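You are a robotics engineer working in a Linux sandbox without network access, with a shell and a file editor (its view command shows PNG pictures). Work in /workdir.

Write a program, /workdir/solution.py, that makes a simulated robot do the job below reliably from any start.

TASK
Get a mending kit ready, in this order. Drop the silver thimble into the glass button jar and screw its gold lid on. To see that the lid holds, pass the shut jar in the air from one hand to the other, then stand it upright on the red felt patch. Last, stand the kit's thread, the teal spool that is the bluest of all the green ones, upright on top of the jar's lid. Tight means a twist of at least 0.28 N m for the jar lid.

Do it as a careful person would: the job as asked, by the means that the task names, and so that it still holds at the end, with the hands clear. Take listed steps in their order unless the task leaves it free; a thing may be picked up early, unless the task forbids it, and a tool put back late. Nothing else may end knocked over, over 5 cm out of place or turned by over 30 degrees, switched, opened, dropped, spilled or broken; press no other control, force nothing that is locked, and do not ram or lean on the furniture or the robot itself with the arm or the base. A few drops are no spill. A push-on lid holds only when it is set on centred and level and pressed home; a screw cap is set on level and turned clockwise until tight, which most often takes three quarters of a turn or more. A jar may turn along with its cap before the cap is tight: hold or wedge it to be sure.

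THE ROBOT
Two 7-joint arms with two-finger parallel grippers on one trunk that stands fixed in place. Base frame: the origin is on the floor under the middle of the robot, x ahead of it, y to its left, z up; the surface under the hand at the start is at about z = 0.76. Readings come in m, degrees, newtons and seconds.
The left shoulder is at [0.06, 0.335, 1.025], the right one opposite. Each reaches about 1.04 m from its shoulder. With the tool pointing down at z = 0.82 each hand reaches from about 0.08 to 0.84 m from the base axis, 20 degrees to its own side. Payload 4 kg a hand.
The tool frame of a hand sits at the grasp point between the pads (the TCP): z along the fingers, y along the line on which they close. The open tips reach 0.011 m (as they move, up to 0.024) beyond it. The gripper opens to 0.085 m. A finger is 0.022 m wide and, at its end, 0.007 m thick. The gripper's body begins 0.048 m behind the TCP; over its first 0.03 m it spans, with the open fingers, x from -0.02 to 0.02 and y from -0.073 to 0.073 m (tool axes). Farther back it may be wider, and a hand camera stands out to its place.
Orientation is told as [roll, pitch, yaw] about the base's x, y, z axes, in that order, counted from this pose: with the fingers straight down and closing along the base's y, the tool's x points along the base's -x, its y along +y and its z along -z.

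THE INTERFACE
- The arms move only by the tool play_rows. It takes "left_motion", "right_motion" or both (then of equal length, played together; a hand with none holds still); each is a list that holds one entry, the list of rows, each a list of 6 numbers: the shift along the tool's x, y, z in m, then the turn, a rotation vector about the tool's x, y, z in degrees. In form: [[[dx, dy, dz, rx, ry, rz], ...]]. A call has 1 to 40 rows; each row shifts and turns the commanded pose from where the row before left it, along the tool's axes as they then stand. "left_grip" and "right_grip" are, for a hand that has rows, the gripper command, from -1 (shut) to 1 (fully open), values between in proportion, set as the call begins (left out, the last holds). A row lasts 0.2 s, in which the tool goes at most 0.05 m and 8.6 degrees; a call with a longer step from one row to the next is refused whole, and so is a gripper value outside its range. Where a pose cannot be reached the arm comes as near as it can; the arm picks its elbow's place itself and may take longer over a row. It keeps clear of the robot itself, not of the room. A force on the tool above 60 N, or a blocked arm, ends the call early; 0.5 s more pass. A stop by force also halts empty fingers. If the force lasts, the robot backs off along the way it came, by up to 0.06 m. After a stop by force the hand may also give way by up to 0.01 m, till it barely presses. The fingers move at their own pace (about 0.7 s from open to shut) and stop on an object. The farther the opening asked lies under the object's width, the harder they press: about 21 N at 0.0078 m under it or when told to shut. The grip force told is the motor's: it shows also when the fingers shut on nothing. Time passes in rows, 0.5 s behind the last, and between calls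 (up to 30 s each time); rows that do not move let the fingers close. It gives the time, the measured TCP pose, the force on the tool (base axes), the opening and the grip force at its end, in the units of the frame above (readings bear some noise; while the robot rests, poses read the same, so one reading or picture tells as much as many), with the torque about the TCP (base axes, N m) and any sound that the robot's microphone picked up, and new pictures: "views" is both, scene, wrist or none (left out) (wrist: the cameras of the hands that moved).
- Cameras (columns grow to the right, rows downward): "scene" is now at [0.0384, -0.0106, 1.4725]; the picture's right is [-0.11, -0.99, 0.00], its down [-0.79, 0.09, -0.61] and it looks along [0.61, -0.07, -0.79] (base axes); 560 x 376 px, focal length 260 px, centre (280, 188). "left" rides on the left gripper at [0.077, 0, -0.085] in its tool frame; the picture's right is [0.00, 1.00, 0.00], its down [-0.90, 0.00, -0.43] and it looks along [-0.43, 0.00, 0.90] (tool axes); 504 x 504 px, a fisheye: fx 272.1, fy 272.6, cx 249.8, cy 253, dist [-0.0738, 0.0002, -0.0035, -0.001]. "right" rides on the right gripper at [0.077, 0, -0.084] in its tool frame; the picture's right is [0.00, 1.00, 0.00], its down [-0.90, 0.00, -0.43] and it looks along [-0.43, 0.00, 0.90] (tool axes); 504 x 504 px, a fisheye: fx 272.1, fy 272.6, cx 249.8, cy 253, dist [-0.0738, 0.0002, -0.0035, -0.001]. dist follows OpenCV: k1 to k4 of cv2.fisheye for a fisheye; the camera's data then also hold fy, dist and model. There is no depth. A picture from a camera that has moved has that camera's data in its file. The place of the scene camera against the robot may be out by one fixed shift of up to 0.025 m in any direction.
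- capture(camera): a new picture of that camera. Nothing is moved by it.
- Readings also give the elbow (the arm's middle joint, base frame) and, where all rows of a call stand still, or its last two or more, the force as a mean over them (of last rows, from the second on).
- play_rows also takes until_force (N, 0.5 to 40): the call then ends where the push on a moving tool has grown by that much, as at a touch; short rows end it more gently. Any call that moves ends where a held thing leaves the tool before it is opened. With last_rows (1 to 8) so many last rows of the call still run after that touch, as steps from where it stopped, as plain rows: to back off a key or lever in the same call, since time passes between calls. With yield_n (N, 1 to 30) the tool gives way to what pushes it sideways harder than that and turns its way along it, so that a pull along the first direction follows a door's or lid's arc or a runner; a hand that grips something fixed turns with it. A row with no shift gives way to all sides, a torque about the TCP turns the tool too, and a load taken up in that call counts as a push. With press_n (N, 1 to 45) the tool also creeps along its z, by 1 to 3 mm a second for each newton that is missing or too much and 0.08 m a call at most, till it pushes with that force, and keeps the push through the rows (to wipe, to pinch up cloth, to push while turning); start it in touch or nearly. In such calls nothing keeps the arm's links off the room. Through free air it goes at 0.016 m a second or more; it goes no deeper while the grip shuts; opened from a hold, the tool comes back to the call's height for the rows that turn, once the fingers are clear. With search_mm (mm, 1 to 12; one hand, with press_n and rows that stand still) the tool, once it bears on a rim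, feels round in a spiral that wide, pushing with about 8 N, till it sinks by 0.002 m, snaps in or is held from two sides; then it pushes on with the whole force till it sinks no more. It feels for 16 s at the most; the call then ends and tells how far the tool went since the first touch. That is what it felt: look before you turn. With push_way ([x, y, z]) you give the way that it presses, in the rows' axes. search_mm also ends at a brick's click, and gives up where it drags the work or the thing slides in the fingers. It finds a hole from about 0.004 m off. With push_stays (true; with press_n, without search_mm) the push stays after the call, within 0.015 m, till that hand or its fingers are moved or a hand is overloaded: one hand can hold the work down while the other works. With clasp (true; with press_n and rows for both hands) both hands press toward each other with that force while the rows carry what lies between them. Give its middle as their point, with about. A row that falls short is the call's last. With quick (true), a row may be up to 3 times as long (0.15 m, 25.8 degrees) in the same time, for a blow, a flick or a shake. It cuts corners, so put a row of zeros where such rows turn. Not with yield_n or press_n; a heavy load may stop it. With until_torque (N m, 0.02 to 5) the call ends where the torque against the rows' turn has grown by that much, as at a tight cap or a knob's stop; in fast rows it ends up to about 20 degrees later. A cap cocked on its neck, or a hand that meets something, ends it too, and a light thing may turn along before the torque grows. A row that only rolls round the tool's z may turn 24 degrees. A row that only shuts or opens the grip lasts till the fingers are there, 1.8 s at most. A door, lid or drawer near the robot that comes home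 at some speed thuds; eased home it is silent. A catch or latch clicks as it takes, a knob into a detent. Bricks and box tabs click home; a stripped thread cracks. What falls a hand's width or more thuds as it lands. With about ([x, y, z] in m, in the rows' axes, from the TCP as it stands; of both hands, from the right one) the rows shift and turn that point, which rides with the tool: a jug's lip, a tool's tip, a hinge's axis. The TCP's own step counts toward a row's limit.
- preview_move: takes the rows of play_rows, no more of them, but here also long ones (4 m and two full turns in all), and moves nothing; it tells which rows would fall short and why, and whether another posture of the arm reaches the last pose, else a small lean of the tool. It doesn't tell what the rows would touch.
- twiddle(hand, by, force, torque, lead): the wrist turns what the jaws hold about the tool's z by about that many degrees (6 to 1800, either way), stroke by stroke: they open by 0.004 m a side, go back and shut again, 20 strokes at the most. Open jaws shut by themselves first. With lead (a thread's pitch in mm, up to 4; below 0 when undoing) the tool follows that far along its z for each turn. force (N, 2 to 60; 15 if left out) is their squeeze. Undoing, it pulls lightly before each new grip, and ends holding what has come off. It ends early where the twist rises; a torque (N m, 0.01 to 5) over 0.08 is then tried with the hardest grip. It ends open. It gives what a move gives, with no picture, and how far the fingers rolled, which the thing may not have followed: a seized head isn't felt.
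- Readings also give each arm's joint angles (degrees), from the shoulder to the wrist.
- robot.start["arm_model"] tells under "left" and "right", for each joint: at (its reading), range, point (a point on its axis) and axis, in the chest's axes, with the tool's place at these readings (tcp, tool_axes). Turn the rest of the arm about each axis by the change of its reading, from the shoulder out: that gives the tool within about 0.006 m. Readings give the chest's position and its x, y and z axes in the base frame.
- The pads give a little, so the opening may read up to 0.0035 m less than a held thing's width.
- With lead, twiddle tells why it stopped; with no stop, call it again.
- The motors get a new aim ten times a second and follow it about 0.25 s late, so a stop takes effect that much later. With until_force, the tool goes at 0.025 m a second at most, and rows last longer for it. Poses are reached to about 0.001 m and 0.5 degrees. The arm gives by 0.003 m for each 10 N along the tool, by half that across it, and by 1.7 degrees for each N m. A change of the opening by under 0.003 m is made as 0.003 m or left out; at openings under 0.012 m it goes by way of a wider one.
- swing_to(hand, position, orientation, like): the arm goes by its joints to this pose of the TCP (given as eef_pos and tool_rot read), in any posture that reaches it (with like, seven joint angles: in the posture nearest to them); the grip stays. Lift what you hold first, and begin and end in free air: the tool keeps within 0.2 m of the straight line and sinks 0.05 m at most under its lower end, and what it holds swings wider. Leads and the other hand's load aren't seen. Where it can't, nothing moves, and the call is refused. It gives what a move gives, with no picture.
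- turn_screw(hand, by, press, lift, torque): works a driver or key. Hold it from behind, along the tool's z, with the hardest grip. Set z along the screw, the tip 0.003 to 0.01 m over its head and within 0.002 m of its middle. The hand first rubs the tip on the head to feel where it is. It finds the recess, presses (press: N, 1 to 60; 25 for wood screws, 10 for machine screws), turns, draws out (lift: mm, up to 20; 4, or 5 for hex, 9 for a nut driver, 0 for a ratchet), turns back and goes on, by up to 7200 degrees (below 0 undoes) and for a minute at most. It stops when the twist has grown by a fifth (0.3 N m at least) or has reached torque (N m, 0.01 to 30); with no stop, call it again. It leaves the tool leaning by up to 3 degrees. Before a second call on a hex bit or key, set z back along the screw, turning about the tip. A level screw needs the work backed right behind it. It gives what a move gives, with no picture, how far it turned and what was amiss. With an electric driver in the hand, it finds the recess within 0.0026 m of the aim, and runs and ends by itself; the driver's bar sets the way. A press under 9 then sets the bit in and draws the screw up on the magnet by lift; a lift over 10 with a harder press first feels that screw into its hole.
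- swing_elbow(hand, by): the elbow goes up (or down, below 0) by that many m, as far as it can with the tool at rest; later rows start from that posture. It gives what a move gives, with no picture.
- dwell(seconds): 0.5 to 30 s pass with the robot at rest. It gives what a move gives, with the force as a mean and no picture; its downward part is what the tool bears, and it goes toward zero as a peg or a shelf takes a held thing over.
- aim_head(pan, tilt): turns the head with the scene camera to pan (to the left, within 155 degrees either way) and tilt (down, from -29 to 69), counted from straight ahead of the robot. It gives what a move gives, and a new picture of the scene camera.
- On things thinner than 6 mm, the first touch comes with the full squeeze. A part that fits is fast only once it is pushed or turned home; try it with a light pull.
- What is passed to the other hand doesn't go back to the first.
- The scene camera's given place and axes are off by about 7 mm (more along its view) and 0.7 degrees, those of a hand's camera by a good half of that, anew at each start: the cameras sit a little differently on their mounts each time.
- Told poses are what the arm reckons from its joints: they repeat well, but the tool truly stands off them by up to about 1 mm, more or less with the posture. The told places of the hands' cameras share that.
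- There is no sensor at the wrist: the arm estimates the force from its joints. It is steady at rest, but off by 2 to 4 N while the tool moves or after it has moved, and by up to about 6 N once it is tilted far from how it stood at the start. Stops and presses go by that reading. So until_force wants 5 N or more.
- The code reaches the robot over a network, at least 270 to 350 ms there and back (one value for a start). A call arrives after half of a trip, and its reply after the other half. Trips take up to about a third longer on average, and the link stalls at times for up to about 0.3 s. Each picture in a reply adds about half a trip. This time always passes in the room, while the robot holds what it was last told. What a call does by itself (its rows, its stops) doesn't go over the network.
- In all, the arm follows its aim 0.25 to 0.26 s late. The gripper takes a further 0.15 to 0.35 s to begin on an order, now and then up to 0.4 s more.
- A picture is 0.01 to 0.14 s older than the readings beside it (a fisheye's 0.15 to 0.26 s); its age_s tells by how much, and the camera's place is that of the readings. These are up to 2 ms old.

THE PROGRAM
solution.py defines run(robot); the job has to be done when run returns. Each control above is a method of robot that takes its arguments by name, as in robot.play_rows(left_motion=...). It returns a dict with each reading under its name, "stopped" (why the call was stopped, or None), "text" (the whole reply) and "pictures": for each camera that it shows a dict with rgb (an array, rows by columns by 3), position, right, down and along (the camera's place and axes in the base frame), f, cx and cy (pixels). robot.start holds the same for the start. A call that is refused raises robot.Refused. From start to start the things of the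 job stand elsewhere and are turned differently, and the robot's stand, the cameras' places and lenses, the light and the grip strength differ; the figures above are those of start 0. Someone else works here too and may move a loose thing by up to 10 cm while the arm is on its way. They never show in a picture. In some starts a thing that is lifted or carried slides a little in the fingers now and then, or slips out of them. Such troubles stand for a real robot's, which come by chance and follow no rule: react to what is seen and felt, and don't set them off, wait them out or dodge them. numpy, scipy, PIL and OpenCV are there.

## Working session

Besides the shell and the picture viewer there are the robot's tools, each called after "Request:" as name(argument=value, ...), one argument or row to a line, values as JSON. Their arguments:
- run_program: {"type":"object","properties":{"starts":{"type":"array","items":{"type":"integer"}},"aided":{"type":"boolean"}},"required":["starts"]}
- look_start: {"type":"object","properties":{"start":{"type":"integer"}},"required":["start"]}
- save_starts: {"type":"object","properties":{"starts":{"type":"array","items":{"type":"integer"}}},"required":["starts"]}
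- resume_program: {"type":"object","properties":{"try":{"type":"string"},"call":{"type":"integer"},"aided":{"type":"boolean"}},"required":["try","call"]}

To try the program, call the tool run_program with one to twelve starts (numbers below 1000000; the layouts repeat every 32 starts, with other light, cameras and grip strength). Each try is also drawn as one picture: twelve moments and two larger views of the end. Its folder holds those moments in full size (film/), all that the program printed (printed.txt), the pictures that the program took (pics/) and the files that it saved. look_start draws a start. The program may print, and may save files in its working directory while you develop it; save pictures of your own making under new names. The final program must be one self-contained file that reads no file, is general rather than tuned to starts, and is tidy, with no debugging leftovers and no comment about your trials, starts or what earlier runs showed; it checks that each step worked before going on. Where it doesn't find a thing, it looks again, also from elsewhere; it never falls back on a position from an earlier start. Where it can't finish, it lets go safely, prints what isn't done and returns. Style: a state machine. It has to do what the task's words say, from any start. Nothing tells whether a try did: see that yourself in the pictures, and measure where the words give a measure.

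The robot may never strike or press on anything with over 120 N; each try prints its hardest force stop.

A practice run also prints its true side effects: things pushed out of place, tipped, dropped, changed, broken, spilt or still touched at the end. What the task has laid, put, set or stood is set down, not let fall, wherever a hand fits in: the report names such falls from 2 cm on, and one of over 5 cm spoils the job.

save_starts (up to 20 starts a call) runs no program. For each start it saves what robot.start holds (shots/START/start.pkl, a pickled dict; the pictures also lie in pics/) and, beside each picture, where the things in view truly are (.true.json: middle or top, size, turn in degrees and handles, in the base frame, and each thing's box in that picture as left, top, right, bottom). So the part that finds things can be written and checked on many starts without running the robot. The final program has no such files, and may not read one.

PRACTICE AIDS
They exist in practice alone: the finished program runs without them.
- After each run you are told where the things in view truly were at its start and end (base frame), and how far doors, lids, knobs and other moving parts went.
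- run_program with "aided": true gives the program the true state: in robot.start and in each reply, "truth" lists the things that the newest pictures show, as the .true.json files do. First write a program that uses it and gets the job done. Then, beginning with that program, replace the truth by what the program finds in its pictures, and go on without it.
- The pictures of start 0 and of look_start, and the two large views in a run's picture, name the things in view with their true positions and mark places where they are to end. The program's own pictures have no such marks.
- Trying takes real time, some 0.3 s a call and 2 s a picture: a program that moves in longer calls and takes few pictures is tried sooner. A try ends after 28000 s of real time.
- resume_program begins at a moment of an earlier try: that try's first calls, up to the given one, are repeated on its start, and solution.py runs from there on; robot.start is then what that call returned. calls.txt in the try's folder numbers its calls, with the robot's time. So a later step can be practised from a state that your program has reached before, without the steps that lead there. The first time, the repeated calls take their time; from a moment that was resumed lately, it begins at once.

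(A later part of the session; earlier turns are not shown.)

View /workdir/v/a.png

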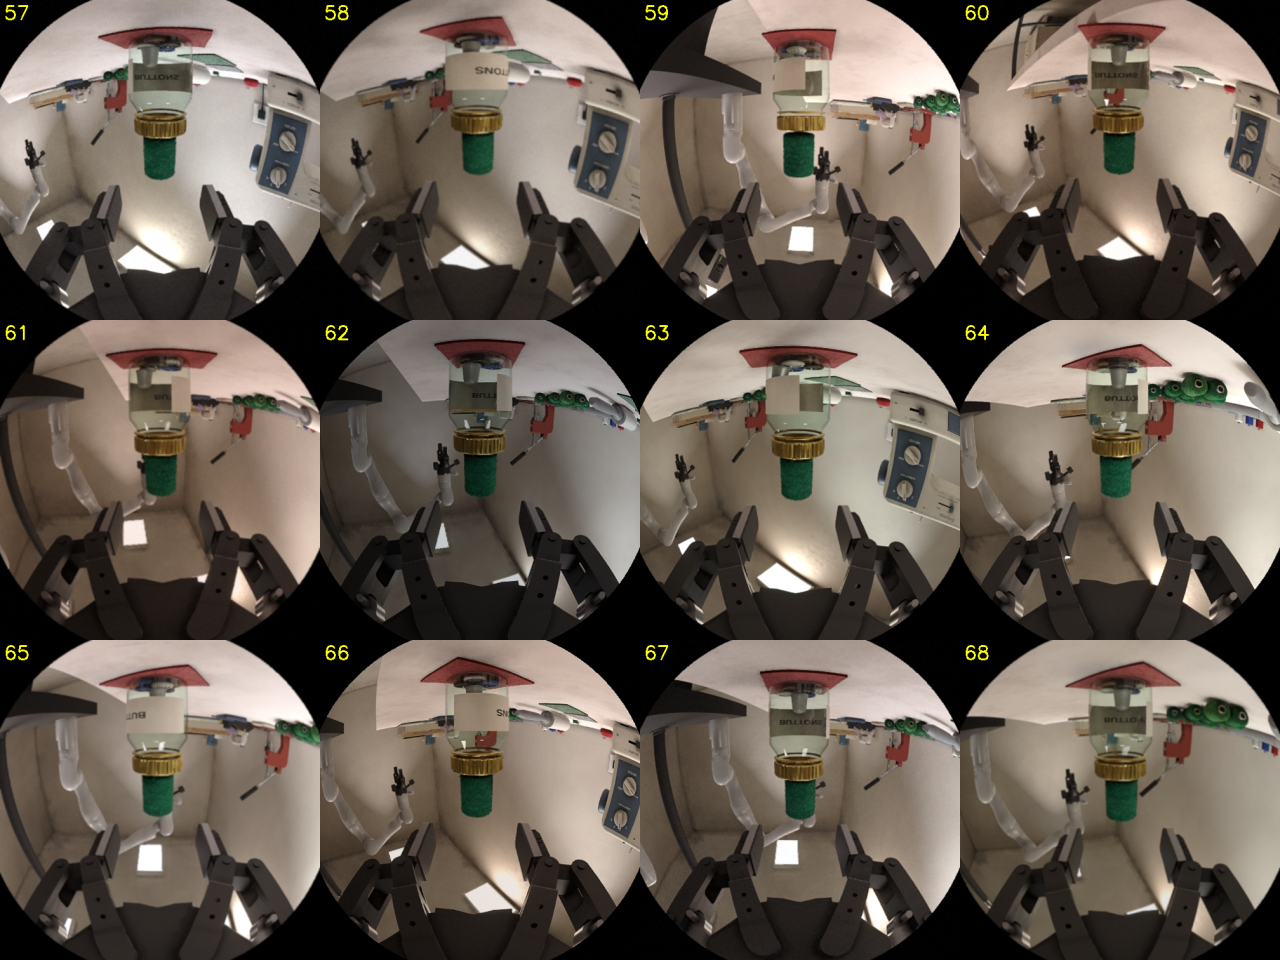

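Request:
run_program(
  starts=[69,70,71,72,73,74,75,76,77,78,79,80],
)

```text
start 69: the program ran to its end; ended at 301 s after 137 calls; force stops 0; side effects: none; picture: runs/019_start69/film.png
truly, at the start (base frame, m): thimble middle [0.361, -0.054, 0.771], turned 168.0 degrees; button jar middle [0.536, -0.063, 0.809], turned 123.0 degrees; felt patch middle [0.417, 0.326, 0.761], turned 9.0 degrees; thread spool middle [0.858, -0.011, 0.778], turned 31.0 degrees; jar lid middle [0.47, -0.25, 0.767], turned -90.0 degrees; button middle [0.522, -0.064, 0.769], turned -117.0 degrees; button middle [0.53, -0.075, 0.766], turned 163.0 degrees; button middle [0.544, -0.075, 0.769], turned -77.0 degrees; button middle [0.542, -0.051, 0.769], turned -37.0 degrees; button middle [0.647, -0.262, 0.766], turned -90.0 degrees; button middle [0.658, -0.289, 0.766], turned -40.0 degrees; button middle [0.649, -0.337, 0.766], turned 10.0 degrees; button tray middle [0.67, -0.3, 0.769], turned -87.0 degrees; button middle [0.674, -0.312, 0.766], turned 110.0 degrees; button middle [0.689, -0.266, 0.766], turned 60.0 degrees; button middle [0.692, -0.338, 0.766], turned 160.0 degrees
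truly, at the end (base frame, m): thimble middle [0.418, 0.325, 0.785], turned 172.0 degrees; button jar middle [0.416, 0.325, 0.812], turned 118.0 degrees; felt patch middle [0.417, 0.326, 0.761], turned 9.0 degrees; thread spool middle [0.417, 0.323, 0.892], turned -19.0 degrees; jar lid middle [0.416, 0.325, 0.857], turned 9.0 degrees; stitch length dial middle [0.744, 0.501, 0.978], turned to -20.0 degrees (shut -60.0, open 60.0); button middle [0.423, 0.337, 0.772], turned -42.0 degrees; button middle [0.43, 0.324, 0.769], turned -162.0 degrees; button middle [0.41, 0.337, 0.769], turned 118.0 degrees; button middle [0.423, 0.313, 0.772], turned -82.0 degrees; button middle [0.402, 0.325, 0.772], turned -122.0 degrees; button middle [0.409, 0.313, 0.769], turned 158.0 degrees; stitch pattern dial middle [0.744, 0.501, 0.895], turned to -60.0 degrees (shut -60.0, open 60.0); tailors chalk middle [0.652, -0.42, 0.763], turned -70.0 degrees; button middle [0.649, -0.337, 0.766], turned 10.0 degrees; handwheel middle [0.805, 0.431, 0.975], turned to -0.0 degrees (shut 0.0, open 360.0)
truly, parts that move: stitch length dial turns from -60 (shut) to 60 (open) degrees: -20 at the start, -20 to -20 on the way, -20 at the end; stitch pattern dial turns from -60 (shut) to 60 (open) degrees: -60 at the start, -60 to -60 on the way, -60 at the end; handwheel turns from 0 (shut) to 360 (open) degrees: -0 at the start, -0 to -0 on the way, -0 at the end; bobbin winder lever slides from 0 (shut) to 20 (open) mm: 0 at the start, 0 to 0 on the way, 0 at the end; power switch slides from 0 (shut) to 22 (open) mm: 0 at the start, 0 to 0 on the way, 0 at the end; speed slider slides from 0 (shut) to 40 (open) mm: 0 at the start, 0 to 0 on the way, 0 at the end; snap press lever turns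 from 0 (shut) to 32 (open) degrees: -0 at the start, -0 to -0 on the way, -0 at the end
The lid is tight at 0.33 N m.
The mending kit is ready.

start 70: the program ran to its end; ended at 307 s after 137 calls; force stops 0; side effects: none; picture: runs/019_start70/film.png
truly, at the start (base frame, m): thimble middle [0.51, 0.335, 0.771], turned 132.0 degrees; button jar middle [0.484, -0.038, 0.809], turned 43.0 degrees; felt patch middle [0.456, 0.488, 0.761], turned -38.0 degrees; thread spool middle [0.858, 0.089, 0.778], turned 31.0 degrees; jar lid middle [0.47, -0.15, 0.767], turned -90.0 degrees; button middle [0.474, -0.047, 0.769], turned -157.0 degrees; button middle [0.481, -0.025, 0.769], turned 163.0 degrees; button middle [0.497, -0.042, 0.769], turned -117.0 degrees
truly, at the end (base frame, m): thimble middle [0.459, 0.495, 0.785], turned 120.0 degrees; button jar middle [0.46, 0.487, 0.812], turned 82.0 degrees; felt patch middle [0.456, 0.488, 0.761], turned -38.0 degrees; thread spool middle [0.46, 0.486, 0.892], turned 3.0 degrees; jar lid middle [0.46, 0.487, 0.857], turned 57.0 degrees; button middle [0.458, 0.474, 0.772], turned -118.0 degrees; button middle [0.473, 0.493, 0.772], turned -78.0 degrees; button middle [0.471, 0.479, 0.769], turned 163.0 degrees; button middle [0.449, 0.497, 0.772], turned -157.0 degrees; button middle [0.447, 0.483, 0.769], turned 123.0 degrees; button middle [0.462, 0.501, 0.769], turned 82.0 degrees; stitch length dial middle [0.744, 0.601, 0.978], turned to -20.0 degrees (shut -60.0, open 60.0); felt patch middle [0.671, 0.435, 0.761], turned -85.0 degrees; tailors chalk middle [0.652, -0.32, 0.763], turned -70.0 degrees; lint roller middle [0.719, 0.346, 0.785], turned 1.0 degrees; handwheel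 middle [0.805, 0.531, 0.975], turned to -0.0 degrees (shut 0.0, open 360.0)
truly, parts that move: stitch length dial turns from -60 (shut) to 60 (open) degrees: -20 at the start, -20 to -20 on the way, -20 at the end; handwheel turns from 0 (shut) to 360 (open) degrees: -0 at the start, -0 to -0 on the way, -0 at the end; stitch pattern dial turns from -60 (shut) to 60 (open) degrees: -60 at the start, -60 to -60 on the way, -60 at the end; bobbin winder shaft turns from 0 (shut) to 360 (open) degrees: 0 at the start, 0 to 0 on the way, 0 at the end; power switch slides from 0 (shut) to 22 (open) mm: 0 at the start, 0 to 0 on the way, 0 at the end; bobbin winder lever slides from 0 (shut) to 20 (open) mm: 0 at the start, 0 to 0 on the way, 0 at the end; lint roller drum turns from 0 (shut) to 360 (open) degrees: 0 at the start, 0 to 0 on the way, 0 at the end
The lid is tight at 0.80 N m.
The mending kit is ready.

start 71: the program ran to its end; ended at 306 s after 146 calls; force stops 0; side effects: none; picture: runs/019_start71/film.png
truly, at the start (base frame, m): thimble middle [0.569, -0.053, 0.771], turned -179.0 degrees; button jar middle [0.385, -0.103, 0.809], turned 170.0 degrees; felt patch middle [0.399, 0.374, 0.761], turned -92.0 degrees; thread spool middle [0.858, 0.039, 0.778], turned 31.0 degrees; jar lid middle [0.47, -0.2, 0.767], turned -90.0 degrees; button middle [0.399, -0.105, 0.769], turned -30.0 degrees; button middle [0.39, -0.116, 0.766], turned -150.0 degrees; button middle [0.376, -0.114, 0.769], turned -70.0 degrees; button middle [0.647, -0.212, 0.766], turned -90.0 degrees; button middle [0.649, -0.287, 0.766], turned 10.0 degrees; button middle [0.658, -0.239, 0.766], turned -40.0 degrees; button middle [0.394,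 -0.092, 0.766], turned -110.0 degrees; button middle [0.38, -0.09, 0.769], turned 10.0 degrees; button middle [0.371, -0.101, 0.766], turned 170.0 degrees; button tray middle [0.67, -0.25, 0.769], turned -87.0 degrees; button middle [0.674, -0.262, 0.766], turned 110.0 degrees
truly, at the end (base frame, m): thimble middle [0.408, 0.373, 0.785], turned -145.0 degrees; button jar middle [0.401, 0.373, 0.812], turned -161.0 degrees; felt patch middle [0.399, 0.374, 0.761], turned -92.0 degrees; thread spool middle [0.401, 0.373, 0.892], turned -9.0 degrees; jar lid middle [0.401, 0.373, 0.857], turned 8.0 degrees; button middle [0.414, 0.377, 0.772], turned 0.0 degrees; button middle [0.403, 0.386, 0.769], turned -81.0 degrees; button middle [0.411, 0.364, 0.769], turned -121.0 degrees; button middle [0.39, 0.382, 0.772], turned 39.0 degrees; button middle [0.398, 0.359, 0.772], turned -41.0 degrees; button middle [0.387, 0.368, 0.769], turned -161.0 degrees; stitch length dial middle [0.744, 0.551, 0.978], turned to -20.0 degrees (shut -60.0, open 60.0); tailors chalk middle [0.652, -0.37, 0.763], turned -70.0 degrees; felt patch middle [0.671, 0.385, 0.761], turned -85.0 degrees; handwheel middle [0.805, 0.481, 0.975], turned to -0.0 degrees (shut 0.0, open 360.0); button middle [0.649, -0.287, 0.766], turned 10.0 degrees
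truly, parts that move: stitch length dial turns from -60 (shut) to 60 (open) degrees: -20 at the start, -20 to -20 on the way, -20 at the end; stitch pattern dial turns from -60 (shut) to 60 (open) degrees: -60 at the start, -60 to -60 on the way, -60 at the end; handwheel turns from 0 (shut) to 360 (open) degrees: -0 at the start, -0 to -0 on the way, -0 at the end; power switch slides from 0 (shut) to 22 (open) mm: 0 at the start, 0 to 0 on the way, 0 at the end; snap press lever turns from 0 (shut) to 32 (open) degrees: -0 at the start, -0 to -0 on the way, -0 at the end
The lid is tight at 0.87 N m.
The mending kit is ready.

start 72: the program ran to its end; ended at 341 s after 159 calls; force stops 0; side effects: none; picture: runs/019_start72/film.png
truly, at the start (base frame, m): thimble middle [0.583, -0.039, 0.771], turned -79.0 degrees; button jar middle [0.442, -0.017, 0.809], turned 48.0 degrees; felt patch middle [0.549, 0.393, 0.761], turned -139.0 degrees; thread spool middle [0.908, -0.011, 0.778], turned 31.0 degrees; jar lid middle [0.52, -0.25, 0.767], turned -90.0 degrees; button middle [0.433, -0.027, 0.769], turned -152.0 degrees; button middle [0.456, -0.02, 0.769], turned -112.0 degrees; button middle [0.438, -0.004, 0.769], turned 168.0 degrees
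truly, at the end (base frame, m): thimble middle [0.551, 0.391, 0.785], turned -33.0 degrees; button jar middle [0.551, 0.393, 0.812], turned 93.0 degrees; felt patch middle [0.549, 0.393, 0.761], turned -139.0 degrees; thread spool middle [0.552, 0.392, 0.892], turned 2.0 degrees; jar lid middle [0.551, 0.393, 0.857], turned 37.0 degrees; button middle [0.538, 0.399, 0.772], turned -147.0 degrees; button middle [0.551, 0.379, 0.772], turned -107.0 degrees; button middle [0.539, 0.385, 0.769], turned 133.0 degrees; button middle [0.562, 0.4, 0.772], turned -67.0 degrees; button middle [0.55, 0.407, 0.769], turned 93.0 degrees; button middle [0.563, 0.386, 0.769], turned 173.0 degrees; stitch length dial middle [0.794, 0.501, 0.978], turned to -20.0 degrees (shut -60.0, open 60.0); tailors chalk middle [0.702, -0.42, 0.763], turned -70.0 degrees; stitch pattern dial middle [0.794, 0.501, 0.895], turned to -60.0 degrees (shut -60.0, open 60.0); button middle [0.699, -0.337, 0.766], turned 10.0 degrees; felt patch middle [0.721, 0.335, 0.761], turned -85.0 degrees
truly, parts that move: stitch length dial turns from -60 (shut) to 60 (open) degrees: -20 at the start, -20 to -20 on the way, -20 at the end; stitch pattern dial turns from -60 (shut) to 60 (open) degrees: -60 at the start, -60 to -60 on the way, -60 at the end; bobbin winder shaft turns from 0 (shut) to 360 (open) degrees: 0 at the start, 0 to 0 on the way, 0 at the end; power switch slides from 0 (shut) to 22 (open) mm: 0 at the start, 0 to 0 on the way, 0 at the end; bobbin winder lever slides from 0 (shut) to 20 (open) mm: 0 at the start, 0 to 0 on the way, 0 at the end; handwheel turns from 0 (shut) to 360 (open) degrees: -0 at the start, -0 to -0 on the way, -0 at the end; speed slider slides from 0 (shut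) to 40 (open) mm: 0 at the start, 0 to 0 on the way, 0 at the end; lint roller drum turns from 0 (shut) to 360 (open) degrees: 0 at the start, 0 to 0 on the way, 0 at the end
The lid is tight at 0.71 N m.
stand_spool: the spool slipped out of the fingers
The mending kit is ready.

start 73: the program ran to its end; ended at 302 s after 136 calls; force stops 0; side effects: none; picture: runs/019_start73/film.png
truly, at the start (base frame, m): thimble middle [0.424, -0.16, 0.771], turned -71.0 degrees; button jar middle [0.506, -0.038, 0.809], turned -70.0 degrees; felt patch middle [0.473, 0.273, 0.761], turned 60.0 degrees; thread spool middle [0.858, -0.011, 0.778], turned 31.0 degrees; jar lid middle [0.47, -0.25, 0.767], turned -90.0 degrees; button middle [0.52, -0.041, 0.769], turned 50.0 degrees; button middle [0.501, -0.025, 0.769], turned 90.0 degrees; button middle [0.647, -0.262, 0.766], turned -90.0 degrees; button middle [0.658, -0.289, 0.766], turned -40.0 degrees; button middle [0.649, -0.337, 0.766], turned 10.0 degrees; button tray middle [0.67, -0.3, 0.769], turned -87.0 degrees; button middle [0.689, -0.266, 0.766], turned 60.0 degrees; button middle [0.674, -0.312, 0.766], turned 110.0 degrees; taped bottle green thread spool middle [0.709, -0.034, 0.777], turned 34.0 degrees; button middle [0.692, -0.338, 0.766], turned 160.0 degrees
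truly, at the end (base frame, m): thimble middle [0.48, 0.267, 0.785], turned -72.0 degrees; button jar middle [0.475, 0.275, 0.812], turned -65.0 degrees; felt patch middle [0.473, 0.273, 0.761], turned 60.0 degrees; thread spool middle [0.474, 0.275, 0.892], turned -14.0 degrees; jar lid middle [0.475, 0.275, 0.857], turned 11.0 degrees; stitch length dial middle [0.744, 0.501, 0.978], turned to -20.0 degrees (shut -60.0, open 60.0); button middle [0.469, 0.288, 0.772], turned 94.0 degrees; button middle [0.483, 0.286, 0.769], turned -25.0 degrees; button middle [0.489, 0.273, 0.772], turned 56.0 degrees; stitch pattern dial middle [0.744, 0.501, 0.895], turned to -60.0 degrees (shut -60.0, open 60.0); button middle [0.461, 0.277, 0.769], turned 15.0 degrees; button middle [0.467, 0.264, 0.772], turned 135.0 degrees; button middle [0.481, 0.263, 0.769], turned -65.0 degrees; tailors chalk middle [0.652, -0.42, 0.763], turned -70.0 degrees; button middle [0.649, -0.337, 0.766], turned 10.0 degrees; handwheel middle [0.805, 0.431, 0.975], turned to -0.0 degrees (shut 0.0, open 360.0)
truly, parts that move: stitch length dial turns from -60 (shut) to 60 (open) degrees: -20 at the start, -20 to -20 on the way, -20 at the end; stitch pattern dial turns from -60 (shut) to 60 (open) degrees: -60 at the start, -60 to -60 on the way, -60 at the end; bobbin winder shaft turns from 0 (shut) to 360 (open) degrees: 0 at the start, 0 to 0 on the way, 0 at the end; handwheel turns from 0 (shut) to 360 (open) degrees: -0 at the start, -0 to -0 on the way, -0 at the end; power switch slides from 0 (shut) to 22 (open) mm: 0 at the start, 0 to 0 on the way, 0 at the end; lint roller drum turns from 0 (shut) to 360 (open) degrees: 0 at the start, 0 to 0 on the way, 0 at the end
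The lid is tight at 0.36 N m.
The mending kit is ready.

start 74: the program ran to its end; ended at 408 s after 188 calls; force stops 0; side effects: none; picture: runs/019_start74/film.png
truly, at the start (base frame, m): thimble middle [0.446, 0.046, 0.771], turned -122.0 degrees; button jar middle [0.362, -0.054, 0.809], turned 153.0 degrees; felt patch middle [0.416, 0.438, 0.761], turned 45.0 degrees; thread spool middle [0.858, 0.039, 0.778], turned 31.0 degrees; jar lid middle [0.47, -0.2, 0.767], turned -90.0 degrees; button middle [0.374, -0.06, 0.769], turned -47.0 degrees; button middle [0.363, -0.068, 0.766], turned -167.0 degrees; button middle [0.35, -0.062, 0.769], turned -87.0 degrees; button middle [0.374, -0.047, 0.766], turned -127.0 degrees; button middle [0.361, -0.04, 0.769], turned -7.0 degrees; button middle [0.35, -0.048, 0.766], turned 153.0 degrees; button middle [0.647, -0.212, 0.766], turned -90.0 degrees; button middle [0.658, -0.239, 0.766], turned -40.0 degrees
truly, at the end (base frame, m): thimble middle [0.416, 0.423, 0.785], turned -76.0 degrees; button jar middle [0.416, 0.438, 0.812], turned -156.0 degrees; felt patch middle [0.416, 0.438, 0.761], turned 45.0 degrees; thread spool middle [0.416, 0.437, 0.892], turned 3.0 degrees; jar lid middle [0.416, 0.438, 0.857], turned 7.0 degrees; button middle [0.429, 0.443, 0.772], turned 4.0 degrees; button middle [0.415, 0.423, 0.772], turned -36.0 degrees; button middle [0.428, 0.43, 0.769], turned -116.0 degrees; button middle [0.405, 0.446, 0.772], turned 44.0 degrees; button middle [0.418, 0.452, 0.769], turned -75.0 degrees; button middle [0.404, 0.432, 0.769], turned -155.0 degrees; stitch length dial middle [0.744, 0.551, 0.978], turned to -20.0 degrees (shut -60.0, open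 60.0); tailors chalk middle [0.652, -0.37, 0.763], turned -70.0 degrees; stitch pattern dial middle [0.744, 0.551, 0.895], turned to -60.0 degrees (shut -60.0, open 60.0); handwheel middle [0.805, 0.481, 0.975], turned to -0.0 degrees (shut 0.0, open 360.0); felt patch middle [0.671, 0.385, 0.761], turned -85.0 degrees
truly, parts that move: stitch length dial turns from -60 (shut) to 60 (open) degrees: -20 at the start, -20 to -20 on the way, -20 at the end; stitch pattern dial turns from -60 (shut) to 60 (open) degrees: -60 at the start, -60 to -60 on the way, -60 at the end; handwheel turns from 0 (shut) to 360 (open) degrees: -0 at the start, -0 to -0 on the way, -0 at the end; bobbin winder shaft turns from 0 (shut) to 360 (open) degrees: 0 at the start, 0 to 0 on the way, 0 at the end; power switch slides from 0 (shut) to 22 (open) mm: 0 at the start, 0 to 0 on the way, 0 at the end; speed slider slides from 0 (shut) to 40 (open) mm: 0 at the start, 0 to 0 on the way, 0 at the end; snap press lever turns from 0 (shut) to 32 (open) degrees: -0 at the start, -0 to -0 on the way, -0 at the end; bobbin winder lever slides from 0 (shut) to 20 (open) mm: 0 at the start, 0 to 0 on the way, 0 at the end
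seat_lid: the lid slipped out of the fingers
The lid is tight at 0.70 N m.
The mending kit is ready.

start 75: the program ran to its end; ended at 292 s after 134 calls; force stops 0; side effects: none; picture: runs/019_start75/film.png
truly, at the start (base frame, m): thimble middle [0.569, -0.022, 0.771], turned -34.0 degrees; button jar middle [0.467, -0.118, 0.809], turned -132.0 degrees; felt patch middle [0.555, 0.138, 0.761], turned 68.0 degrees; thread spool middle [0.858, -0.011, 0.778], turned 31.0 degrees; jar lid middle [0.47, -0.25, 0.767], turned -90.0 degrees; moss green thread spool middle [0.668, 0.128, 0.775], turned 34.0 degrees; button middle [0.476, -0.108, 0.769], turned 28.0 degrees; button middle [0.454, -0.115, 0.769], turned 68.0 degrees; forest green thread spool middle [0.696, 0.145, 0.775], turned 33.0 degrees; button middle [0.471, -0.131, 0.769], turned -12.0 degrees; forest green thread spool middle [0.701, 0.044, 0.775], turned 33.0 degrees; lint roller middle [0.719, 0.246, 0.785], turned 1.0 degrees; forest green thread spool middle [0.728, 0.058, 0.775], turned 33.0 degrees; taped bottle green thread spool middle [0.709, -0.034, 0.777], turned 34.0 degrees; taped forest green thread spool middle [0.754, 0.076, 0.776], turned 33.0 degrees; taped bottle green thread spool middle [0.736, -0.014, 0.777], turned 34.0 degrees
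truly, at the end (base frame, m): thimble middle [0.546, 0.138, 0.785], turned -30.0 degrees; button jar middle [0.555, 0.138, 0.812], turned -121.0 degrees; felt patch middle [0.555, 0.138, 0.761], turned 68.0 degrees; thread spool middle [0.556, 0.139, 0.892], turned -12.0 degrees; jar lid middle [0.555, 0.138, 0.857], turned 14.0 degrees; stitch length dial middle [0.744, 0.501, 0.978], turned to -20.0 degrees (shut -60.0, open 60.0); stitch pattern dial middle [0.744, 0.501, 0.895], turned to -60.0 degrees (shut -60.0, open 60.0); tailors chalk middle [0.652, -0.419, 0.763], turned -70.0 degrees; button middle [0.649, -0.337, 0.766], turned 10.0 degrees; handwheel middle [0.805, 0.431, 0.975], turned to -0.0 degrees (shut 0.0, open 360.0); felt patch middle [0.67, 0.335, 0.761], turned -85.0 degrees; button middle [0.658, -0.289, 0.766], turned -40.0 degrees; button middle [0.674, -0.312, 0.766], turned 110.0 degrees; button tray middle [0.67, -0.3, 0.769], turned -87.0 degrees; button middle [0.692, -0.338, 0.766], turned 160.0 degrees; button middle [0.647, -0.262, 0.766], turned -90.0 degrees
truly, parts that move: stitch length dial turns from -60 (shut) to 60 (open) degrees: -20 at the start, -20 to -20 on the way, -20 at the end; stitch pattern dial turns from -60 (shut) to 60 (open) degrees: -60 at the start, -60 to -60 on the way, -60 at the end; bobbin winder shaft turns from 0 (shut) to 360 (open) degrees: 0 at the start, 0 to 0 on the way, 0 at the end; handwheel turns from 0 (shut) to 360 (open) degrees: -0 at the start, -0 to -0 on the way, -0 at the end; bobbin winder lever slides from 0 (shut) to 20 (open) mm: 0 at the start, 0 to 0 on the way, 0 at the end; power switch slides from 0 (shut) to 22 (open) mm: 0 at the start, 0 to 0 on the way, 0 at the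 end; speed slider slides from 0 (shut) to 40 (open) mm: 0 at the start, 0 to 0 on the way, 0 at the end; snap press lever turns from 0 (shut) to 32 (open) degrees: -0 at the start, -0 to -0 on the way, -0 at the end
The lid is tight at 0.32 N m.
The mending kit is ready.

start 76: the program ran to its end; ended at 295 s after 136 calls; force stops 0; side effects: none; picture: runs/019_start76/film.png
truly, at the start (base frame, m): thimble middle [0.388, -0.103, 0.771], turned 40.0 degrees; button jar middle [0.551, -0.137, 0.809], turned 163.0 degrees; felt patch middle [0.439, 0.024, 0.761], turned -69.0 degrees; thread spool middle [0.858, 0.039, 0.778], turned 31.0 degrees; jar lid middle [0.47, -0.2, 0.767], turned -90.0 degrees; moss green thread spool middle [0.668, 0.178, 0.775], turned 34.0 degrees; button middle [0.541, -0.147, 0.769], turned -77.0 degrees; forest green thread spool middle [0.701, 0.094, 0.775], turned 33.0 degrees; button middle [0.564, -0.141, 0.769], turned -37.0 degrees; taped bottle green thread spool middle [0.709, 0.016, 0.777], turned 34.0 degrees; forest green thread spool middle [0.696, 0.195, 0.775], turned 33.0 degrees; forest green thread spool middle [0.728, 0.108, 0.775], turned 33.0 degrees; taped bottle green thread spool middle [0.736, 0.036, 0.777], turned 34.0 degrees
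truly, at the end (base frame, m): thimble middle [0.44, 0.045, 0.784], turned -5.0 degrees; button jar middle [0.44, 0.026, 0.812], turned 116.0 degrees; felt patch middle [0.439, 0.024, 0.761], turned -69.0 degrees; thread spool middle [0.438, 0.024, 0.892], turned -35.0 degrees; jar lid middle [0.44, 0.026, 0.857], turned -35.0 degrees; stitch length dial middle [0.744, 0.551, 0.978], turned to -20.0 degrees (shut -60.0, open 60.0); tailors chalk middle [0.652, -0.37, 0.763], turned -70.0 degrees; felt patch middle [0.671, 0.385, 0.761], turned -85.0 degrees; handwheel middle [0.805, 0.481, 0.975], turned to -0.0 degrees (shut 0.0, open 360.0); button middle [0.649, -0.287, 0.766], turned 10.0 degrees; lint roller middle [0.719, 0.296, 0.785], turned 1.0 degrees; button middle [0.692, -0.288, 0.766], turned 160.0 degrees; button middle [0.674, -0.262, 0.766], turned 110.0 degrees; button middle [0.658, -0.239, 0.766], turned -40.0 degrees; button tray middle [0.67, -0.25, 0.769], turned -87.0 degrees; button middle [0.647, -0.212, 0.766], turned -90.0 degrees
truly, parts that move: stitch length dial turns from -60 (shut) to 60 (open) degrees: -20 at the start, -20 to -20 on the way, -20 at the end; stitch pattern dial turns from -60 (shut) to 60 (open) degrees: -60 at the start, -60 to -60 on the way, -60 at the end; handwheel turns from 0 (shut) to 360 (open) degrees: -0 at the start, -0 to -0 on the way, -0 at the end; bobbin winder shaft turns from 0 (shut) to 360 (open) degrees: 0 at the start, 0 to 0 on the way, 0 at the end; bobbin winder lever slides from 0 (shut) to 20 (open) mm: 0 at the start, 0 to 0 on the way, 0 at the end; power switch slides from 0 (shut) to 22 (open) mm: 0 at the start, 0 to 0 on the way, 0 at the end; speed slider slides from 0 (shut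) to 40 (open) mm: 0 at the start, 0 to 0 on the way, 0 at the end; snap press lever turns from 0 (shut) to 32 (open) degrees: -0 at the start, -0 to -0 on the way, -0 at the end
The lid is tight at 0.85 N m.
The mending kit is ready.

start 77: the program ran to its end; ended at 296 s after 133 calls; force stops 0; side effects: none; picture: runs/019_start77/film.png
truly, at the start (base frame, m): thimble middle [0.657, 0.224, 0.771], turned -63.0 degrees; button jar middle [0.536, -0.081, 0.809], turned -88.0 degrees; felt patch middle [0.553, 0.046, 0.761], turned 54.0 degrees; thread spool middle [0.908, 0.039, 0.778], turned 31.0 degrees; jar lid middle [0.52, -0.2, 0.767], turned -90.0 degrees; button middle [0.548, -0.088, 0.769], turned 32.0 degrees; button middle [0.535, -0.067, 0.769], turned 72.0 degrees; moss green thread spool middle [0.718, 0.178, 0.775], turned 34.0 degrees
truly, at the end (base frame, m): thimble middle [0.551, 0.043, 0.785], turned -118.0 degrees; button jar middle [0.554, 0.045, 0.812], turned -92.0 degrees; felt patch middle [0.553, 0.046, 0.761], turned 54.0 degrees; thread spool middle [0.554, 0.042, 0.892], turned -30.0 degrees; jar lid middle [0.554, 0.045, 0.857], turned 10.0 degrees; stitch length dial middle [0.794, 0.551, 0.978], turned to -20.0 degrees (shut -60.0, open 60.0); tailors chalk middle [0.702, -0.37, 0.763], turned -70.0 degrees; felt patch middle [0.721, 0.385, 0.761], turned -85.0 degrees; stitch pattern dial middle [0.794, 0.551, 0.895], turned to -60.0 degrees (shut -60.0, open 60.0); button middle [0.699, -0.287, 0.766], turned 10.0 degrees; handwheel middle [0.855, 0.481, 0.975], turned to -0.0 degrees (shut 0.0, open 360.0); lint roller middle [0.769, 0.296, 0.785], turned 1.0 degrees; button middle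 [0.724, -0.262, 0.766], turned 110.0 degrees; button middle [0.708, -0.239, 0.766], turned -40.0 degrees; button middle [0.742, -0.288, 0.766], turned 160.0 degrees; button tray middle [0.72, -0.25, 0.769], turned -87.0 degrees
truly, parts that move: stitch length dial turns from -60 (shut) to 60 (open) degrees: -20 at the start, -20 to -20 on the way, -20 at the end; stitch pattern dial turns from -60 (shut) to 60 (open) degrees: -60 at the start, -60 to -60 on the way, -60 at the end; handwheel turns from 0 (shut) to 360 (open) degrees: -0 at the start, -0 to -0 on the way, -0 at the end; bobbin winder shaft turns from 0 (shut) to 360 (open) degrees: 0 at the start, 0 to 0 on the way, 0 at the end; power switch slides from 0 (shut) to 22 (open) mm: 0 at the start, 0 to 0 on the way, 0 at the end; bobbin winder lever slides from 0 (shut) to 20 (open) mm: 0 at the start, 0 to 0 on the way, 0 at the end; speed slider slides from 0 (shut) to 40 (open) mm: 0 at the start, 0 to 0 on the way, 0 at the end; lint roller drum turns from 0 (shut) to 360 (open) degrees: 0 at the start, 0 to 0 on the way, 0 at the end
The lid is tight at 0.53 N m.
The mending kit is ready.

start 78: the program ran to its end; ended at 310 s after 141 calls; force stops 0; side effects: none; picture: runs/019_start78/film.png
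truly, at the start (base frame, m): thimble middle [0.542, 0.003, 0.771], turned 161.0 degrees; button jar middle [0.41, -0.056, 0.809], turned -12.0 degrees; felt patch middle [0.448, 0.323, 0.761], turned 73.0 degrees; thread spool middle [0.858, 0.039, 0.778], turned 31.0 degrees; jar lid middle [0.47, -0.2, 0.767], turned -90.0 degrees; button middle [0.414, -0.069, 0.769], turned -172.0 degrees; button middle [0.397, -0.053, 0.769], turned 148.0 degrees; button middle [0.423, -0.059, 0.766], turned -12.0 degrees; button middle [0.419, -0.046, 0.769], turned 108.0 degrees; button middle [0.406, -0.043, 0.766], turned 28.0 degrees; button middle [0.647, -0.212, 0.766], turned -90.0 degrees; button middle [0.658, -0.239, 0.766], turned -40.0 degrees; button middle [0.649, -0.287, 0.766], turned 10.0 degrees; button tray middle [0.67, -0.25, 0.769], turned -87.0 degrees; button middle [0.674, -0.262, 0.766], turned 110.0 degrees; button middle [0.689, -0.216, 0.766], turned 60.0 degrees
truly, at the end (base frame, m): thimble middle [0.448, 0.326, 0.785], turned -175.0 degrees; button jar middle [0.448, 0.326, 0.812], turned 13.0 degrees; felt patch middle [0.448, 0.323, 0.761], turned 73.0 degrees; thread spool middle [0.449, 0.323, 0.892], turned -13.0 degrees; jar lid middle [0.448, 0.326, 0.857], turned 8.0 degrees; button middle [0.452, 0.339, 0.772], turned 133.0 degrees; button middle [0.461, 0.329, 0.769], turned 13.0 degrees; button middle [0.439, 0.336, 0.769], turned 53.0 degrees; button middle [0.457, 0.315, 0.772], turned -147.0 degrees; button middle [0.434, 0.322, 0.772], turned 173.0 degrees; button middle [0.444, 0.312, 0.769], turned 93.0 degrees; stitch length dial middle [0.744, 0.551, 0.978], turned to -20.0 degrees (shut -60.0, open 60.0); tailors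 chalk middle [0.652, -0.369, 0.763], turned -70.0 degrees; handwheel middle [0.805, 0.481, 0.975], turned to -0.0 degrees (shut 0.0, open 360.0); felt patch middle [0.67, 0.385, 0.761], turned -85.0 degrees; button middle [0.649, -0.287, 0.766], turned 10.0 degrees
truly, parts that move: stitch length dial turns from -60 (shut) to 60 (open) degrees: -20 at the start, -20 to -20 on the way, -20 at the end; stitch pattern dial turns from -60 (shut) to 60 (open) degrees: -60 at the start, -60 to -60 on the way, -60 at the end; handwheel turns from 0 (shut) to 360 (open) degrees: -0 at the start, -0 to -0 on the way, -0 at the end; power switch slides from 0 (shut) to 22 (open) mm: 0 at the start, 0 to 0 on the way, 0 at the end; lint roller drum turns from 0 (shut) to 360 (open) degrees: 0 at the start, 0 to 0 on the way, 0 at the end
The lid is tight at 0.83 N m.
The mending kit is ready.

start 79: the program ran to its end; ended at 314 s after 135 calls; force stops 0; side effects: none; picture: runs/019_start79/film.png
truly, at the start (base frame, m): thimble middle [0.363, -0.082, 0.771], turned 143.0 degrees; button jar middle [0.477, -0.095, 0.809], turned 120.0 degrees; felt patch middle [0.567, 0.309, 0.761], turned -4.0 degrees; thread spool middle [0.858, -0.011, 0.778], turned 31.0 degrees; jar lid middle [0.47, -0.25, 0.767], turned -90.0 degrees; button middle [0.463, -0.095, 0.769], turned -120.0 degrees; button middle [0.484, -0.107, 0.769], turned -80.0 degrees; button middle [0.47, -0.107, 0.766], turned 160.0 degrees; button middle [0.484, -0.083, 0.769], turned -40.0 degrees; button middle [0.47, -0.083, 0.766], turned 120.0 degrees; moss green thread spool middle [0.668, 0.128, 0.775], turned 34.0 degrees; button middle [0.647, -0.262, 0.766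], turned -90.0 degrees; forest green thread spool middle [0.696, 0.145, 0.775], turned 33.0 degrees; button middle [0.658, -0.289, 0.766], turned -40.0 degrees; lint roller middle [0.719, 0.246, 0.785], turned 1.0 degrees; button middle [0.649, -0.337, 0.766], turned 10.0 degrees
truly, at the end (base frame, m): thimble middle [0.571, 0.305, 0.785], turned 78.0 degrees; button jar middle [0.571, 0.306, 0.812], turned 146.0 degrees; felt patch middle [0.567, 0.309, 0.761], turned -4.0 degrees; thread spool middle [0.572, 0.306, 0.892], turned 4.0 degrees; jar lid middle [0.571, 0.306, 0.857], turned 29.0 degrees; stitch length dial middle [0.744, 0.501, 0.978], turned to -20.0 degrees (shut -60.0, open 60.0); button middle [0.572, 0.32, 0.772], turned -14.0 degrees; button middle [0.56, 0.314, 0.769], turned 146.0 degrees; button middle [0.559, 0.3, 0.772], turned -94.0 degrees; button middle [0.584, 0.312, 0.769], turned -134.0 degrees; button middle [0.583, 0.298, 0.772], turned -54.0 degrees; stitch pattern dial middle [0.744, 0.501, 0.895], turned to -60.0 degrees (shut -60.0, open 60.0); button middle [0.57, 0.292, 0.769], turned -174.0 degrees; tailors chalk middle [0.652, -0.42, 0.763], turned -70.0 degrees; button middle [0.649, -0.337, 0.766], turned 10.0 degrees; handwheel middle [0.805, 0.431, 0.975], turned to -0.0 degrees (shut 0.0, open 360.0)
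truly, parts that move: stitch length dial turns from -60 (shut) to 60 (open) degrees: -20 at the start, -20 to -20 on the way, -20 at the end; stitch pattern dial turns from -60 (shut) to 60 (open) degrees: -60 at the start, -60 to -60 on the way, -60 at the end; bobbin winder shaft turns from 0 (shut) to 360 (open) degrees: 0 at the start, 0 to 0 on the way, 0 at the end; handwheel turns from 0 (shut) to 360 (open) degrees: -0 at the start, -0 to -0 on the way, -0 at the end; power switch slides from 0 (shut) to 22 (open) mm: 0 at the start, 0 to 0 on the way, 0 at the end; speed slider slides from 0 (shut) to 40 (open) mm: 0 at the start, 0 to 0 on the way, 0 at the end; lint roller drum turns from 0 (shut) to 360 (open) degrees: 0 at the start, 0 to 0 on the way, 0 at the end
The lid is tight at 1.08 N m.
The mending kit is ready.

start 80: the program ran to its end; ended at 303 s after 133 calls; force stops 0; side effects: none; picture: runs/019_start80/film.png
truly, at the start (base frame, m): thimble middle [0.46, 0.011, 0.771], turned 160.0 degrees; button jar middle [0.594, -0.079, 0.809], turned -139.0 degrees; felt patch middle [0.521, 0.463, 0.761], turned -74.0 degrees; thread spool middle [0.908, 0.039, 0.778], turned 31.0 degrees; jar lid middle [0.52, -0.2, 0.767], turned -90.0 degrees; moss green thread spool middle [0.718, 0.178, 0.775], turned 34.0 degrees
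truly, at the end (base frame, m): thimble middle [0.524, 0.461, 0.785], turned 151.0 degrees; button jar middle [0.524, 0.46, 0.812], turned -140.0 degrees; felt patch middle [0.521, 0.462, 0.761], turned -74.0 degrees; thread spool middle [0.524, 0.46, 0.892], turned 3.0 degrees; jar lid middle [0.524, 0.46, 0.857], turned 36.0 degrees; button middle [0.526, 0.447, 0.772], turned -21.0 degrees; button middle [0.511, 0.466, 0.772], turned 58.0 degrees; button middle [0.513, 0.452, 0.769], turned -141.0 degrees; button middle [0.535, 0.47, 0.772], turned 19.0 degrees; button middle [0.537, 0.456, 0.769], turned -101.0 degrees; button middle [0.522, 0.475, 0.769], turned -62.0 degrees; stitch length dial middle [0.794, 0.551, 0.978], turned to -20.0 degrees (shut -60.0, open 60.0); tailors chalk middle [0.702, -0.369, 0.763], turned -70.0 degrees; felt patch middle [0.72, 0.385, 0.761], turned -85.0 degrees; stitch pattern dial middle [0.794, 0.551, 0.895], turned to -60.0 degrees (shut -60.0, open 60.0); button middle [0.699, -0.287, 0.766], turned 10.0 degrees
truly, parts that move: stitch length dial turns from -60 (shut) to 60 (open) degrees: -20 at the start, -20 to -20 on the way, -20 at the end; stitch pattern dial turns from -60 (shut) to 60 (open) degrees: -60 at the start, -60 to -60 on the way, -60 at the end; handwheel turns from 0 (shut) to 360 (open) degrees: -0 at the start, -0 to -0 on the way, -0 at the end; bobbin winder shaft turns from 0 (shut) to 360 (open) degrees: 0 at the start, 0 to 0 on the way, 0 at the end; power switch slides from 0 (shut) to 22 (open) mm: 0 at the start, 0 to 0 on the way, 0 at the end; bobbin winder lever slides from 0 (shut) to 20 (open) mm: 0 at the start, 0 to 0 on the way, 0 at the end; speed slider slides from 0 (shut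) to 40 (open) mm: 0 at the start, 0 to 0 on the way, 0 at the end; lint roller drum turns from 0 (shut) to 360 (open) degrees: 0 at the start, 0 to 0 on the way, 0 at the end
The lid is tight at 1.21 N m.
The mending kit is ready.
```

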